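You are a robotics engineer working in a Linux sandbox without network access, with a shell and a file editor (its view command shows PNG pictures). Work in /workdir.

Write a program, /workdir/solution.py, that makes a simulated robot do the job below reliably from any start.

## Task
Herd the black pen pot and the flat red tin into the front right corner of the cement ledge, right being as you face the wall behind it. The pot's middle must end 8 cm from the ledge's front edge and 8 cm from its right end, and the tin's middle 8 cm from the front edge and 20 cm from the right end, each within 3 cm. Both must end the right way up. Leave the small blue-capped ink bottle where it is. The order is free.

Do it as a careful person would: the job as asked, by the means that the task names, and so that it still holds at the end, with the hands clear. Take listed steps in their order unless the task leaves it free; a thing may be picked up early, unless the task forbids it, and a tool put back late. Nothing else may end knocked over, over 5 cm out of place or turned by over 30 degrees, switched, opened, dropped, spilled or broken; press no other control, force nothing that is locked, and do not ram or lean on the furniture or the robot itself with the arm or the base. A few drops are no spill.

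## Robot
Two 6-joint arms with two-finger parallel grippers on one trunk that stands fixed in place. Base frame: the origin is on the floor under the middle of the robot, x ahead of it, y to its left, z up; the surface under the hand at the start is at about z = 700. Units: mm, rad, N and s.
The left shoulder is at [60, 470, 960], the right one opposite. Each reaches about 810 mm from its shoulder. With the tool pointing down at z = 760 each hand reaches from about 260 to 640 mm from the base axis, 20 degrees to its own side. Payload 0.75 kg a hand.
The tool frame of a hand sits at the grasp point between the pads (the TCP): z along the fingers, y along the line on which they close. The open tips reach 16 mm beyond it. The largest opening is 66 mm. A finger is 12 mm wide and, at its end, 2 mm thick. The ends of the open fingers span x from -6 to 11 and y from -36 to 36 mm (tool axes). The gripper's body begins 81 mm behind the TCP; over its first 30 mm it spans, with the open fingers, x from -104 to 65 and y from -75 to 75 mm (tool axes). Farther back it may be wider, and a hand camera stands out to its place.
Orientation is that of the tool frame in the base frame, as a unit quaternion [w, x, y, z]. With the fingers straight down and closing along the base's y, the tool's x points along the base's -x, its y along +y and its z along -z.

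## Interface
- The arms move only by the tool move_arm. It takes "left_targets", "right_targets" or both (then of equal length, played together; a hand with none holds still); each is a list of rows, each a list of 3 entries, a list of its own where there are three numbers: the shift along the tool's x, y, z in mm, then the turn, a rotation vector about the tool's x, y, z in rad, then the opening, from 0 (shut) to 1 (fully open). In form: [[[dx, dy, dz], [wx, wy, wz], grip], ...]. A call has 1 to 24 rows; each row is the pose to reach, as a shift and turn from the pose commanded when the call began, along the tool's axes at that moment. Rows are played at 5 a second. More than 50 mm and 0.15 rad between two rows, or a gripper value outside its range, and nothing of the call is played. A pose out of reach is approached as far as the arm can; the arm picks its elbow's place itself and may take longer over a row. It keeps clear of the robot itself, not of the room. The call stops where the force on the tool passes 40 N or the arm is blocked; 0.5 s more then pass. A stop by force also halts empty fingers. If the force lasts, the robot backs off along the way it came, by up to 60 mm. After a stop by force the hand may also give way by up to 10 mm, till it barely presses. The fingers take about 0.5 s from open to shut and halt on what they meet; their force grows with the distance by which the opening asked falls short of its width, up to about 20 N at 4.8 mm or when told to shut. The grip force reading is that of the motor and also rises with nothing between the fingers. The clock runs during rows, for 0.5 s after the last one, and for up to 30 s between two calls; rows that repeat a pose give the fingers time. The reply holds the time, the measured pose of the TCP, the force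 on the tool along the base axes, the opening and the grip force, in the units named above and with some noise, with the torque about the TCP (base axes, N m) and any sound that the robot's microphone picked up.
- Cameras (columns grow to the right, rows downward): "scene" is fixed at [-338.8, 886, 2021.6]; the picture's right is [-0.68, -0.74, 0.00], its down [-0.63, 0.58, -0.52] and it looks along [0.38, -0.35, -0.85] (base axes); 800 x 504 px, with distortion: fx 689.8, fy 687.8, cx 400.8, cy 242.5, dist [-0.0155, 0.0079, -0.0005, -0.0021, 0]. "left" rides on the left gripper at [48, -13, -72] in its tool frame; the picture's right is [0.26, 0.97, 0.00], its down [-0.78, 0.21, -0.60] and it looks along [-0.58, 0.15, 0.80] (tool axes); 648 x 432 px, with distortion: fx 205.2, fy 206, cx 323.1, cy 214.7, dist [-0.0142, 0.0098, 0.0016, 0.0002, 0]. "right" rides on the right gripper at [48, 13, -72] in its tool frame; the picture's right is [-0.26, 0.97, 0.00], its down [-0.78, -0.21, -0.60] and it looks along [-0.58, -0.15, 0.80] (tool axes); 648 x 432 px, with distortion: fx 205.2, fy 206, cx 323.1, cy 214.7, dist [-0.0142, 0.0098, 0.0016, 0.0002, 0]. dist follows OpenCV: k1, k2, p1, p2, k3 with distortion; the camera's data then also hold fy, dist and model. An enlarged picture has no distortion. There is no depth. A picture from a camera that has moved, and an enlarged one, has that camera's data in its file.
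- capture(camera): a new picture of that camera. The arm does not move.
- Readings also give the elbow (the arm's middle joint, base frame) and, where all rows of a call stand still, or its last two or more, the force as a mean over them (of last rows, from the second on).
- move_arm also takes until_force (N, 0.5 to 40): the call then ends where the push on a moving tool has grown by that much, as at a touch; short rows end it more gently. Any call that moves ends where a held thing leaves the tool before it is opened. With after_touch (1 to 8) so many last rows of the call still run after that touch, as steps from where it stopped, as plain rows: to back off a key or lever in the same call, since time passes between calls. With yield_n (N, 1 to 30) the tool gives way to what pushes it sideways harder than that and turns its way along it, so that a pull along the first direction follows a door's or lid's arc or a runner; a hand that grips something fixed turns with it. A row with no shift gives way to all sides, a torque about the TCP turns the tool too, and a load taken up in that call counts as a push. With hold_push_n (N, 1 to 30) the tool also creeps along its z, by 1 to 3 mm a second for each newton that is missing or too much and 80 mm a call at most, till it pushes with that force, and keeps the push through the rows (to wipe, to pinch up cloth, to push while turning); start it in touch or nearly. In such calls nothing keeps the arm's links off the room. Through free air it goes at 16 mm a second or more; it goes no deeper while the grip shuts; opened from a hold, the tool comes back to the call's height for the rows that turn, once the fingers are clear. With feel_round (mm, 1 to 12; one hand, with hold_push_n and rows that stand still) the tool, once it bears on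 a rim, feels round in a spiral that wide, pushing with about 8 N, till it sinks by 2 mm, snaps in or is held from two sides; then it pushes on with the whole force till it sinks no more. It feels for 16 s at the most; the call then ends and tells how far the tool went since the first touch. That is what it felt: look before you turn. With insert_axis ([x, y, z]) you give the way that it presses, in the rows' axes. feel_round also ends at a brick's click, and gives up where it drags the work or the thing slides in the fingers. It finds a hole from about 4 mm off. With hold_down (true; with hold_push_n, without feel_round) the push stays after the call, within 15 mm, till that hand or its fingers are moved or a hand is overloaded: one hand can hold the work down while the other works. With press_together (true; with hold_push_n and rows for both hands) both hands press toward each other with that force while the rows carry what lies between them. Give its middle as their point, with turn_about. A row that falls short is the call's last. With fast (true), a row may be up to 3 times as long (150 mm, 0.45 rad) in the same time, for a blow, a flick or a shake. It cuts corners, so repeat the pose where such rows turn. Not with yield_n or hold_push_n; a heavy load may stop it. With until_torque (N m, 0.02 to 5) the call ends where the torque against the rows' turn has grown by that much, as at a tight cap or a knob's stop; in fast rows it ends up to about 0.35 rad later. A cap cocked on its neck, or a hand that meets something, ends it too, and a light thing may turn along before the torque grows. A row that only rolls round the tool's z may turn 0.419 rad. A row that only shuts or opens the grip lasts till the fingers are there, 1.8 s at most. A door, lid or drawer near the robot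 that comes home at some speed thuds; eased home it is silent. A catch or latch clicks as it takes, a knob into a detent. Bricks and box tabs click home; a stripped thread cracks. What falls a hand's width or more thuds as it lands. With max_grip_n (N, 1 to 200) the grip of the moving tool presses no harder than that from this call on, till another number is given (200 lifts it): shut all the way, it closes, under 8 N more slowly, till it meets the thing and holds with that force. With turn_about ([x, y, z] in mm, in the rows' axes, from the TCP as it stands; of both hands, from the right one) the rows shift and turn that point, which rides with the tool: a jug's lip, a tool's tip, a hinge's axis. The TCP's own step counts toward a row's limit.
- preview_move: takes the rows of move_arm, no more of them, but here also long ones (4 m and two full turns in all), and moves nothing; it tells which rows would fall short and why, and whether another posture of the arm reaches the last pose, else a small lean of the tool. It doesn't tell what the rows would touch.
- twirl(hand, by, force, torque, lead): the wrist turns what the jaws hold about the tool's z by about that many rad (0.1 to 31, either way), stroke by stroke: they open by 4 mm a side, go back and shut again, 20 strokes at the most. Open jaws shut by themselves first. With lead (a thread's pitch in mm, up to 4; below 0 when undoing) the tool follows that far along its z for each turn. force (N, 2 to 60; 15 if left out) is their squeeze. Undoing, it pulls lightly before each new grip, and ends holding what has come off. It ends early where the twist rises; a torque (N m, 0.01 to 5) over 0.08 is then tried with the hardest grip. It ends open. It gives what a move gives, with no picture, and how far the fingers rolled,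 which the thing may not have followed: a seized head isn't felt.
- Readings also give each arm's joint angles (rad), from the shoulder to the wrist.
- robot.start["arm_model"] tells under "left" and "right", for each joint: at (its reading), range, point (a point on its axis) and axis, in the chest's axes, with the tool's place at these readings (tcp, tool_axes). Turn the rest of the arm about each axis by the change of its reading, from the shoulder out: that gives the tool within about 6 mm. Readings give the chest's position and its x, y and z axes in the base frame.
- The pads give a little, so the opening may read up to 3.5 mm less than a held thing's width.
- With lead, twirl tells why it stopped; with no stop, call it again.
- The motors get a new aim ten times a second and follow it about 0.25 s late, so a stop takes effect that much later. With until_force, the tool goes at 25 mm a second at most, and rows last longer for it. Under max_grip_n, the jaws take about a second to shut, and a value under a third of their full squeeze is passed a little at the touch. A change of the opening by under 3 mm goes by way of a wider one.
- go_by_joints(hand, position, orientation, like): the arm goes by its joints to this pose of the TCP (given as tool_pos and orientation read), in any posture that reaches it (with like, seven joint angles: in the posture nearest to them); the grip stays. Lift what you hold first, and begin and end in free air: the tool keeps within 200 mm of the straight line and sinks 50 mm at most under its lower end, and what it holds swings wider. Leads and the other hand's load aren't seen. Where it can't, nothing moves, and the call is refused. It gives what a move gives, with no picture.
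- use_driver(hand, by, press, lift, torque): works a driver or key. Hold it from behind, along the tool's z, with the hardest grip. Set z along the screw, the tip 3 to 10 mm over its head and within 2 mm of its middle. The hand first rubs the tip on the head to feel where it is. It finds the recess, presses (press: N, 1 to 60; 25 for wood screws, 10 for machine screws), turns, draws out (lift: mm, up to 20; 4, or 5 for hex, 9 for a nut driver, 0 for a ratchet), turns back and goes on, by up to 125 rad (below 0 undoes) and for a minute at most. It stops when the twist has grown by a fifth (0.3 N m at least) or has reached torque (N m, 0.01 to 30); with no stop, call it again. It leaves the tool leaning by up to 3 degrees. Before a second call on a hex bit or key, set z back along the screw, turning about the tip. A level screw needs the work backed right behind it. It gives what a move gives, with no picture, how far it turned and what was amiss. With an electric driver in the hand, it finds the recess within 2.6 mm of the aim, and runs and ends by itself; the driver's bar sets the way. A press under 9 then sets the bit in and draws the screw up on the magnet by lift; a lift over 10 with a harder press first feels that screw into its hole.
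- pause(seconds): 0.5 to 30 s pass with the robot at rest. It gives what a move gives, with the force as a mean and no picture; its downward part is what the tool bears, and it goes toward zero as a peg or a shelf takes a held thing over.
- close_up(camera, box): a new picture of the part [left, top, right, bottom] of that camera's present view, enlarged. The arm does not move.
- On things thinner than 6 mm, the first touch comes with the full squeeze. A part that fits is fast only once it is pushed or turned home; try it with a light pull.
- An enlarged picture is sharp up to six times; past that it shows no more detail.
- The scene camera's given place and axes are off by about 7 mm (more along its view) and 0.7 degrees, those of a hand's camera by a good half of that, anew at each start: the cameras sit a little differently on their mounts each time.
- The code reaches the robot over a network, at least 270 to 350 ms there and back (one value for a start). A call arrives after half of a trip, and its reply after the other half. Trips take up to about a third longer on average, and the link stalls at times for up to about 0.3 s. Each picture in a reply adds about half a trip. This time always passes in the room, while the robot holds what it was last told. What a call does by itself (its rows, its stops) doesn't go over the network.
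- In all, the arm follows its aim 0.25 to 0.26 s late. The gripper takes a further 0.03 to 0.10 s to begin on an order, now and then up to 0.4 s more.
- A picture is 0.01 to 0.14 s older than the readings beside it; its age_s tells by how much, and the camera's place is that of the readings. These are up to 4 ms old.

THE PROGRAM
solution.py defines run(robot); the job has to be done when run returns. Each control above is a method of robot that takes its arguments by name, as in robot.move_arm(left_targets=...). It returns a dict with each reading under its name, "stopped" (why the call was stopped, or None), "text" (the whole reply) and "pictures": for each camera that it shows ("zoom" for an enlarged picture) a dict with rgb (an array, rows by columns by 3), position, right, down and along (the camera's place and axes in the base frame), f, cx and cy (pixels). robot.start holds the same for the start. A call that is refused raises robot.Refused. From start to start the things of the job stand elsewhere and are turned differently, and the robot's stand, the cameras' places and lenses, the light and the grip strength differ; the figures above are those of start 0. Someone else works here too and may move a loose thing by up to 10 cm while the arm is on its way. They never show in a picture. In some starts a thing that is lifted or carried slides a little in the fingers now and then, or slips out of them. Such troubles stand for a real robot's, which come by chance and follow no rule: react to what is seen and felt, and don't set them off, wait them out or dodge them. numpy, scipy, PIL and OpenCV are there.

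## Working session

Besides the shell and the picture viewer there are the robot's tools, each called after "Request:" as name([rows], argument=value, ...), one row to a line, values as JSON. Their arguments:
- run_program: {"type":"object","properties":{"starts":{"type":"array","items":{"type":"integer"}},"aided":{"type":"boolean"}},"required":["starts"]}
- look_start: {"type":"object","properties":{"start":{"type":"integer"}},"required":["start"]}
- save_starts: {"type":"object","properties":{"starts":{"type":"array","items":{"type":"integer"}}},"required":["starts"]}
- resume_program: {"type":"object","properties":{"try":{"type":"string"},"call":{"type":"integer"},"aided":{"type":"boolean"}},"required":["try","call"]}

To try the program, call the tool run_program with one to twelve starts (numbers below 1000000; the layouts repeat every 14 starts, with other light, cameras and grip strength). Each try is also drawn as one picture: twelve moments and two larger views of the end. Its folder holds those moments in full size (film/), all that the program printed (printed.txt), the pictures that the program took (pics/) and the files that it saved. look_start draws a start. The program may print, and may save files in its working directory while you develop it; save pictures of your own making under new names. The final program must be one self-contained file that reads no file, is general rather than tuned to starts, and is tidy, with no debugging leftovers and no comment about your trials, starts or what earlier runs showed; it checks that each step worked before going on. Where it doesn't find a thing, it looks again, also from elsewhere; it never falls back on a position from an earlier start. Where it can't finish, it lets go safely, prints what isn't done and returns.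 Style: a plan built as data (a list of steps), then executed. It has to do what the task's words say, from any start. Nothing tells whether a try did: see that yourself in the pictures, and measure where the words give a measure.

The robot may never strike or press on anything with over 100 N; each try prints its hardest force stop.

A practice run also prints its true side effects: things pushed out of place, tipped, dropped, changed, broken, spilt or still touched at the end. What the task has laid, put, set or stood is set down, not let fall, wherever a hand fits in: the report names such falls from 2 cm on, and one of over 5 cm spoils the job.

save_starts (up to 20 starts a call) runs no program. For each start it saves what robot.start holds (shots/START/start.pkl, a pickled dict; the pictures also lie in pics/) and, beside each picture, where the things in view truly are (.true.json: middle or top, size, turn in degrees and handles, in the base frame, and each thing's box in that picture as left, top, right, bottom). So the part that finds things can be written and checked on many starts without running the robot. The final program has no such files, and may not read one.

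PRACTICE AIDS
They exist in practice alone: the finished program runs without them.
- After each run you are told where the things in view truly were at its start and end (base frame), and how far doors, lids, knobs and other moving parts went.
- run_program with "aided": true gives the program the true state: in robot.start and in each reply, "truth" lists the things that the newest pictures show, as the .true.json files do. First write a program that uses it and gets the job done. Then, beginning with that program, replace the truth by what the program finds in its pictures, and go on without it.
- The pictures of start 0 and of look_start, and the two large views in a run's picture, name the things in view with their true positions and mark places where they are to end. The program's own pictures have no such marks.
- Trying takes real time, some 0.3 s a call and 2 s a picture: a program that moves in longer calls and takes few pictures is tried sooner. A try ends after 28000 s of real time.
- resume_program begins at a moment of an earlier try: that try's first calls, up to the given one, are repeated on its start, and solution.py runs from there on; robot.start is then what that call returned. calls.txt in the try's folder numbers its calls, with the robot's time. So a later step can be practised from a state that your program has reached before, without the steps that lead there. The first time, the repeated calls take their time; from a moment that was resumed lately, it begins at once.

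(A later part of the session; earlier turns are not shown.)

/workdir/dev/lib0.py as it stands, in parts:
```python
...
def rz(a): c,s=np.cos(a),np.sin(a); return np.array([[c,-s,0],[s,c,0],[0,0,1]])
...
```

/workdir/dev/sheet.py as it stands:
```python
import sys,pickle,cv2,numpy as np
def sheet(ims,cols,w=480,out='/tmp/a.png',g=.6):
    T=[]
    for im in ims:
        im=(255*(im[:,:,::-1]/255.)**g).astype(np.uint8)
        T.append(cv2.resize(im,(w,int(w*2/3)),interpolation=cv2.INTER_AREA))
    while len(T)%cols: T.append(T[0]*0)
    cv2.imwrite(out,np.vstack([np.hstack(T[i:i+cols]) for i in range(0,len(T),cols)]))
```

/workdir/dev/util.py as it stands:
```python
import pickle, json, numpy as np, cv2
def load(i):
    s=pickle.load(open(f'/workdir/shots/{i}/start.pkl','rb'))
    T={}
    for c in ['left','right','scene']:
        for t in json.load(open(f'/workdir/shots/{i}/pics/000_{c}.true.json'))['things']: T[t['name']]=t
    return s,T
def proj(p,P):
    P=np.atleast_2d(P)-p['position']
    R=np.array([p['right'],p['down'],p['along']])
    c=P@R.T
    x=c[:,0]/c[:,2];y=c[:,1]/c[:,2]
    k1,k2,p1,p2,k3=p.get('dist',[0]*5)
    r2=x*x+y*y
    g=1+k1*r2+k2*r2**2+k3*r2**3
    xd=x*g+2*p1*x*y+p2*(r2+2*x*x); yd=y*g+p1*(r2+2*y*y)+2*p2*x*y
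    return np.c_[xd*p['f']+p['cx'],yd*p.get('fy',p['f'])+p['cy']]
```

Request:
run_program(starts=[0,1,3,6,9,13], aided=true)

```text
start 0: the program ran to its end; ended at 108 s after 58 calls; force stops 0; side effects: none; picture: runs/011_start0/film.png
truly, at the start (base frame, mm): pot for spent markers middle [357.0, 99.0, 749.0], turned 174.0 degrees; cement ledge top [444.0, 419.0, 700.0], turned -90.0 degrees; magnet tin middle [326.0, 326.0, 717.0], turned 79.0 degrees; refill pot cap middle [530.0, 403.0, 752.0], turned -90.0 degrees; ink refill pot middle [530.0, 403.0, 728.0], turned -90.0 degrees; magnet tin lid middle [326.0, 327.0, 740.0], turned to -0.0 degrees (shut 0.0, open 105.0)
truly, at the end (base frame, mm): pot for spent markers middle [357.0, 99.0, 749.0], turned 174.0 degrees; cement ledge top [444.0, 419.0, 700.0], turned -90.0 degrees; magnet tin middle [326.0, 326.0, 717.0], turned 79.0 degrees; magnet tin lid middle [326.0, 327.0, 740.0], turned to -0.0 degrees (shut 0.0, open 105.0); refill pot cap middle [530.0, 403.0, 752.0], turned -90.0 degrees; ink refill pot middle [530.0, 403.0, 728.0], turned -90.0 degrees; water cooler bottle middle [490.0, 800.0, 942.0], turned -90.0 degrees
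truly, parts that move: magnet tin lid turns from 0 (shut) to 105 (open) degrees: -0 at the start, -0 to -0 on the way, -0 at the end

start 1: the program ran to its end; ended at 101 s after 55 calls; force stops 0; side effects: none; picture: runs/011_start1/film.png
truly, at the start (base frame, mm): pot for spent markers middle [380.0, -94.0, 749.0], turned -115.0 degrees; cement ledge top [444.0, 319.0, 700.0], turned -90.0 degrees; magnet tin middle [410.0, 151.0, 717.0], turned 115.0 degrees; magnet tin lid middle [410.0, 152.0, 740.0], turned to -0.0 degrees (shut 0.0, open 105.0); refill pot cap middle [568.0, 170.0, 752.0], turned -90.0 degrees; ink refill pot middle [568.0, 170.0, 728.0], turned -90.0 degrees
truly, at the end (base frame, mm): pot for spent markers middle [380.0, -94.0, 749.0], turned -115.0 degrees; cement ledge top [444.0, 319.0, 700.0], turned -90.0 degrees; magnet tin middle [410.0, 151.0, 717.0], turned 115.0 degrees; water cooler bottle middle [490.0, 700.0, 942.0], turned -90.0 degrees; magnet tin lid middle [410.0, 152.0, 740.0], turned to -0.0 degrees (shut 0.0, open 105.0); refill pot cap middle [568.0, 170.0, 752.0], turned -90.0 degrees; ink refill pot middle [568.0, 170.0, 728.0], turned -90.0 degrees
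truly, parts that move: magnet tin lid turns from 0 (shut) to 105 (open) degrees: -0 at the start, -0 to -0 on the way, -0 at the end

start 3: the program ran to its end; ended at 90 s after 49 calls; force stops 0; side effects: none; picture: runs/011_start3/film.png
truly, at the start (base frame, mm): pot for spent markers middle [594.0, -80.0, 749.0], turned -65.0 degrees; cement ledge top [444.0, 419.0, 700.0], turned -90.0 degrees; magnet tin middle [424.0, 87.0, 717.0], turned -57.0 degrees; magnet tin lid middle [425.0, 86.0, 740.0], turned to -0.0 degrees (shut 0.0, open 105.0); refill pot cap middle [530.0, 171.0, 752.0], turned -90.0 degrees; ink refill pot middle [530.0, 171.0, 728.0], turned -90.0 degrees
truly, at the end (base frame, mm): pot for spent markers middle [594.0, -80.0, 749.0], turned -65.0 degrees; cement ledge top [444.0, 419.0, 700.0], turned -90.0 degrees; magnet tin middle [424.0, 87.0, 717.0], turned -57.0 degrees; refill pot cap middle [530.0, 171.0, 752.0], turned -90.0 degrees; ink refill pot middle [530.0, 171.0, 728.0], turned -90.0 degrees; water cooler bottle middle [490.0, 800.0, 942.0], turned -90.0 degrees; magnet tin lid middle [425.0, 86.0, 740.0], turned to -0.0 degrees (shut 0.0, open 105.0)
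truly, parts that move: magnet tin lid turns from 0 (shut) to 105 (open) degrees: -0 at the start, -0 to -0 on the way, -0 at the end

start 6: the program ran to its end; ended at 96 s after 54 calls; force stops 0; side effects: none; picture: runs/011_start6/film.png
truly, at the start (base frame, mm): pot for spent markers middle [545.0, 183.0, 749.0], turned 172.0 degrees; cement ledge top [494.0, 370.0, 700.0], turned -90.0 degrees; magnet tin middle [371.0, 209.0, 717.0], turned -101.0 degrees; magnet tin lid middle [371.0, 208.0, 740.0], turned to -0.0 degrees (shut 0.0, open 105.0); refill pot cap middle [580.0, 293.0, 752.0], turned -90.0 degrees; ink refill pot middle [580.0, 293.0, 728.0], turned -90.0 degrees
truly, at the end (base frame, mm): pot for spent markers middle [545.0, 183.0, 749.0], turned 172.0 degrees; cement ledge top [494.0, 370.0, 700.0], turned -90.0 degrees; magnet tin middle [371.0, 209.0, 717.0], turned -101.0 degrees; magnet tin lid middle [371.0, 208.0, 740.0], turned to -0.0 degrees (shut 0.0, open 105.0); refill pot cap middle [580.0, 293.0, 752.0], turned -90.0 degrees; ink refill pot middle [580.0, 293.0, 728.0], turned -90.0 degrees; water cooler bottle middle [540.0, 750.0, 942.0], turned -90.0 degrees
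truly, parts that move: magnet tin lid turns from 0 (shut) to 105 (open) degrees: -0 at the start, -0 to -0 on the way, -0 at the end

start 9: the program ran to its end; ended at 114 s after 65 calls; force stops 0; side effects: none; picture: runs/011_start9/film.png
truly, at the start (base frame, mm): pot for spent markers middle [367.0, -40.0, 749.0], turned -82.0 degrees; cement ledge top [444.0, 370.0, 700.0], turned -90.0 degrees; magnet tin middle [283.0, 146.0, 717.0], turned -31.0 degrees; refill pot cap middle [423.0, 220.0, 752.0], turned -90.0 degrees; magnet tin lid middle [284.0, 145.0, 740.0], turned to -0.0 degrees (shut 0.0, open 105.0); ink refill pot middle [423.0, 220.0, 728.0], turned -90.0 degrees
truly, at the end (base frame, mm): pot for spent markers middle [321.0, -60.0, 749.0], turned -83.0 degrees; cement ledge top [444.0, 370.0, 700.0], turned -90.0 degrees; magnet tin middle [283.0, 146.0, 717.0], turned -31.0 degrees; refill pot cap middle [423.0, 220.0, 752.0], turned -90.0 degrees; ink refill pot middle [423.0, 220.0, 728.0], turned -90.0 degrees; water cooler bottle middle [490.0, 750.0, 942.0], turned -90.0 degrees; magnet tin lid middle [284.0, 145.0, 740.0], turned to -0.0 degrees (shut 0.0, open 105.0)
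truly, parts that move: magnet tin lid turns from 0 (shut) to 105 (open) degrees: -0 at the start, -0 to -0 on the way, -0 at the end

start 13: the program ran to its end; ended at 110 s after 60 calls; force stops 0; side effects: none; picture: runs/011_start13/film.png
truly, at the start (base frame, mm): pot for spent markers middle [471.0, -196.0, 749.0], turned -36.0 degrees; cement ledge top [494.0, 320.0, 700.0], turned -90.0 degrees; magnet tin middle [465.0, -41.0, 717.0], turned 46.0 degrees; magnet tin lid middle [466.0, -40.0, 740.0], turned to -0.0 degrees (shut 0.0, open 105.0); refill pot cap middle [580.0, 14.0, 752.0], turned -90.0 degrees; ink refill pot middle [580.0, 14.0, 728.0], turned -90.0 degrees
truly, at the end (base frame, mm): pot for spent markers middle [471.0, -196.0, 749.0], turned -36.0 degrees; cement ledge top [494.0, 320.0, 700.0], turned -90.0 degrees; magnet tin middle [465.0, -41.0, 717.0], turned 46.0 degrees; water cooler bottle middle [540.0, 700.0, 942.0], turned -90.0 degrees
truly, parts that move: magnet tin lid turns from 0 (shut) to 105 (open) degrees: -0 at the start, -0 to -0 on the way, -0 at the end
```

```bash
cd /workdir; cat >> dev/util.py <<'E'
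def corner(T):
    c=T['cement ledge']['top']; return np.array([c[0]-214,c[1]-569.5])
def overlay(p,T,g=.6):
    im=(255*(p['rgb']/255.)**g).astype(np.uint8).copy()
    xf,yr=corner(T)
    def dots(P,col):
        P=np.array(P,float); ok=(P-p['position'])@p['along']>.35*np.linalg.norm(P-p['position'],axis=1)
        for u in proj(p,P[ok]): cv2.circle(im,(int(u[0]),int(u[1])),1,col,-1)
    dots([[xf,yr+k,700] for k in range(0,900,20)]+[[xf+428,yr+k,700] for k in range(0,900,20)]+[[xf+k,yr,700] for k in range(0,428,20)],(255,255,0))
    c=T['pot for spent markers']['centre']
    dots([[c[0]+40*np.cos(a),c[1]+40*np.sin(a),z] for a in np.arange(0,6.28,.4) for z in(700,798)],(0,255,0))
    return im
E
python3 -c "
import sys; sys.path.insert(0,'dev')
from sheet import *
from util import *
ims=[]
for s in (0,3,13):
    D=pickle.load(open(f'runs/011_start{s}/D.pkl','rb'))
    S=[d for d in D if d['tag']=='survey']
    ims+=[overlay(S[k]['pic'],S[k]['truth']) for k in (0,1,4,5)]
sheet(ims,4,g=1)
"
```

```text
(no output)
```

View /tmp/a.png

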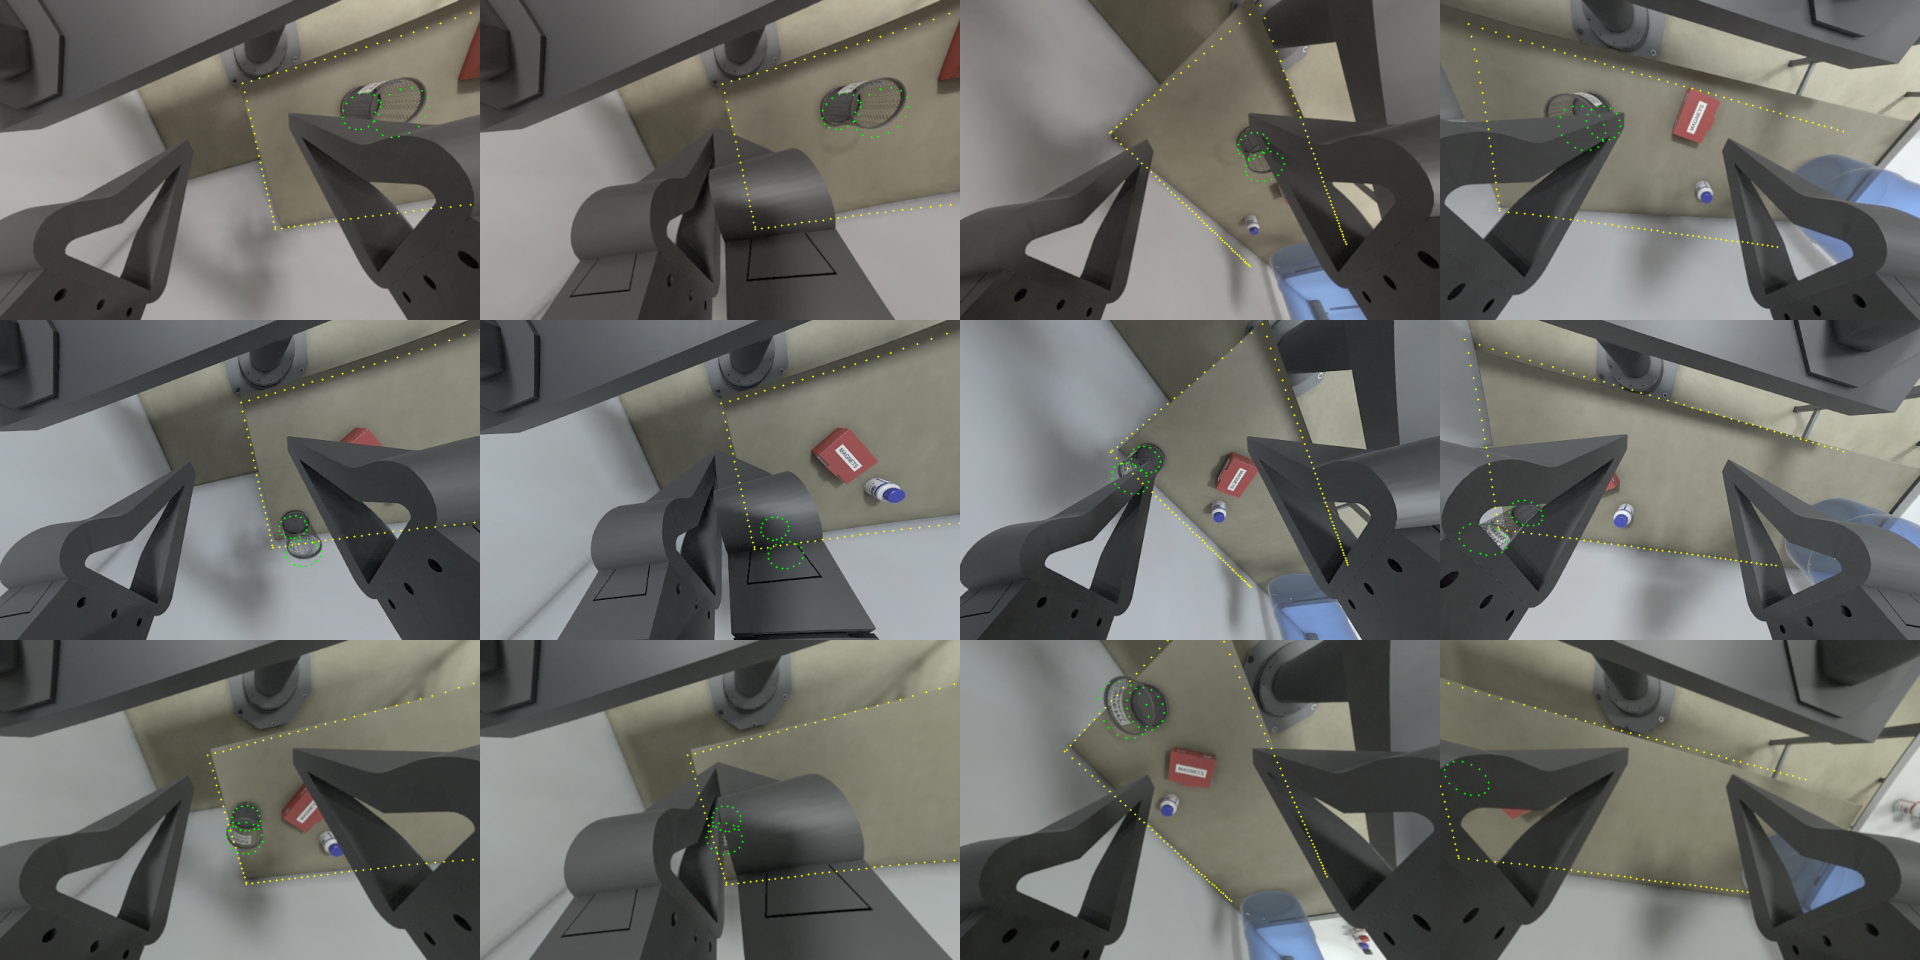

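```bash
cd /workdir; python3 -c "
import sys; sys.path.insert(0,'dev')
from sheet import *
from util import *
ims=[]
for s in (0,1,6):
    D=pickle.load(open(f'runs/011_start{s}/D.pkl','rb'))
    S=[d for d in D if d['tag']=='hover']
    ims+=[overlay(S[k]['pic'],S[k]['truth']) for k in (0,3,-6,-5)]
sheet(ims,4,g=1,w=450)
"
```

```text
(no output)
```

View /tmp/a.png

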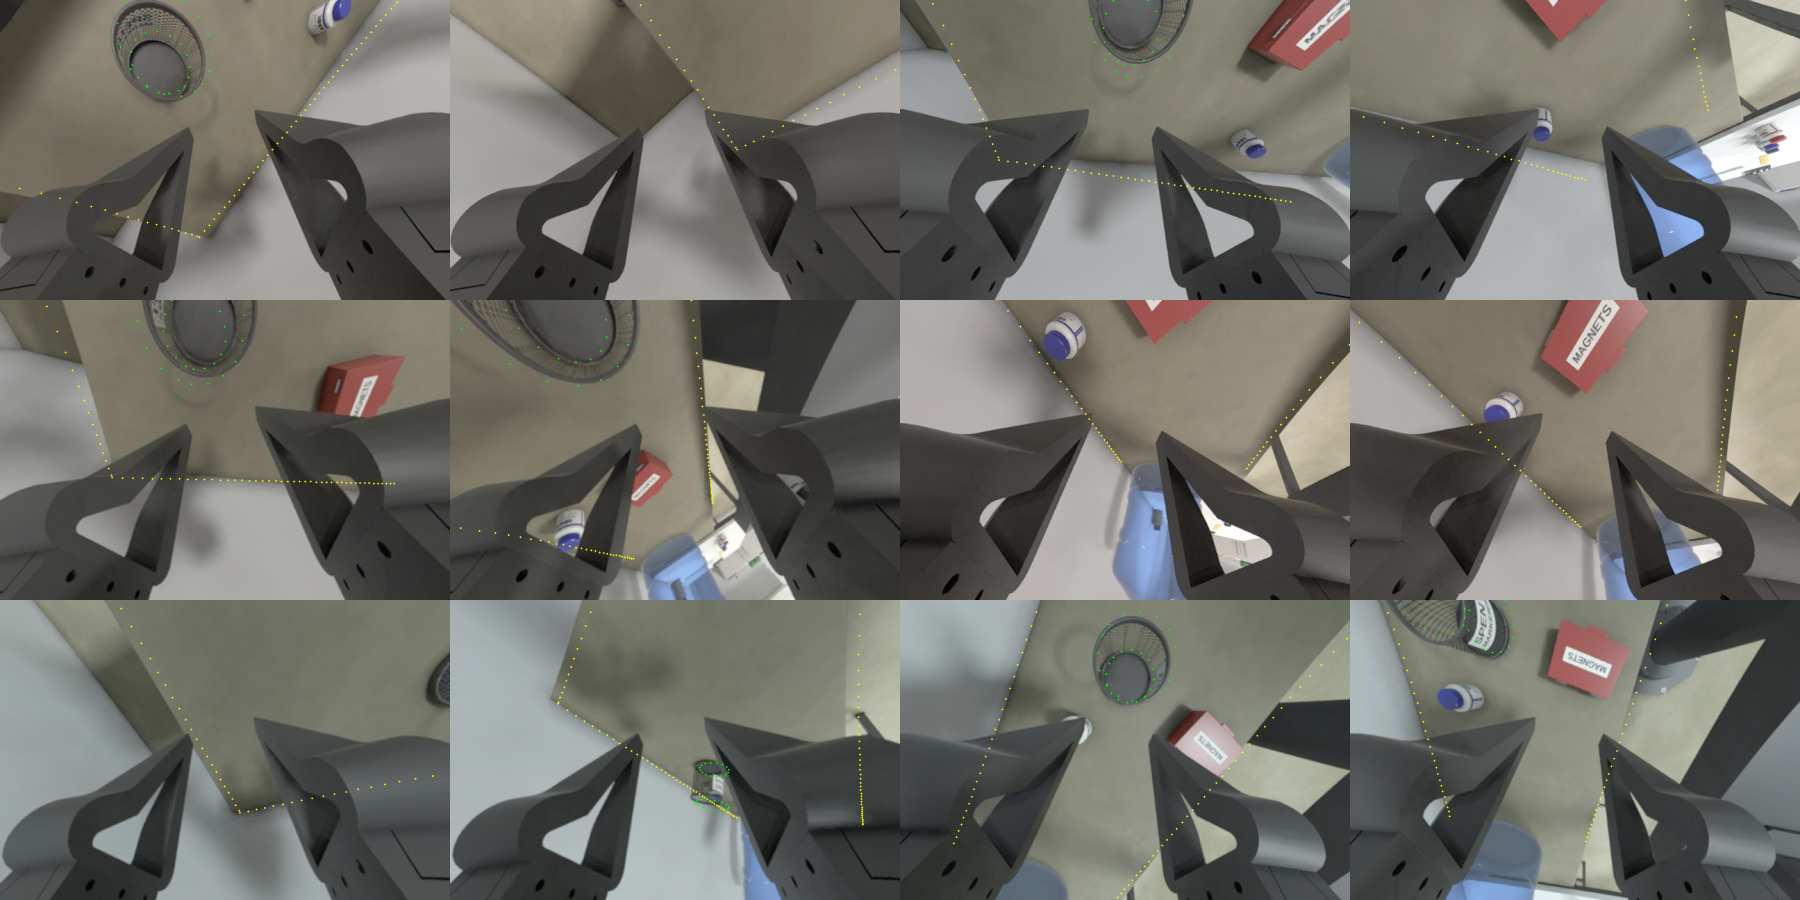

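```bash
cd /workdir; python3 -c "
import sys; sys.path.insert(0,'dev')
from sheet import *
from util import *
from lib0 import rz
L=pickle.load(open('runs/010_start16/log.pkl','rb'))
Z=[(r['pictures']['zoom'],r['truth']) for t,r in L if 'zoom' in r['pictures']]
p,T=Z[0]; T={t['name']:t for t in T}
im=(255*(p['rgb']/255.)**.6).astype(np.uint8)
S=2.4
im=cv2.resize(im,None,fx=S,fy=S,interpolation=cv2.INTER_CUBIC)
t=T['magnet tin']; c=np.array(t['centre']); c[2]=700; R=rz(np.radians(t['yaw']))
for z in (0,34,46):
    for u in proj(p,c+np.array([[a*36,b*51,z] for a in(-1,1) for b in(-1,1)])@R.T): cv2.circle(im,np.int32(u*S),2,(0,255,0),-1)
c=T['pot for spent markers']['centre']
for u in proj(p,np.array([[c[0]+40*np.cos(a),c[1]+40*np.sin(a),z] for a in np.arange(0,6.28,.4) for z in(700,798)])): cv2.circle(im,np.int32(u*S),2,(0,255,0),-1)
cv2.imwrite('/tmp/a.png',im[400:1080,350:1350,::-1])
"
```

```text
(no output)
```

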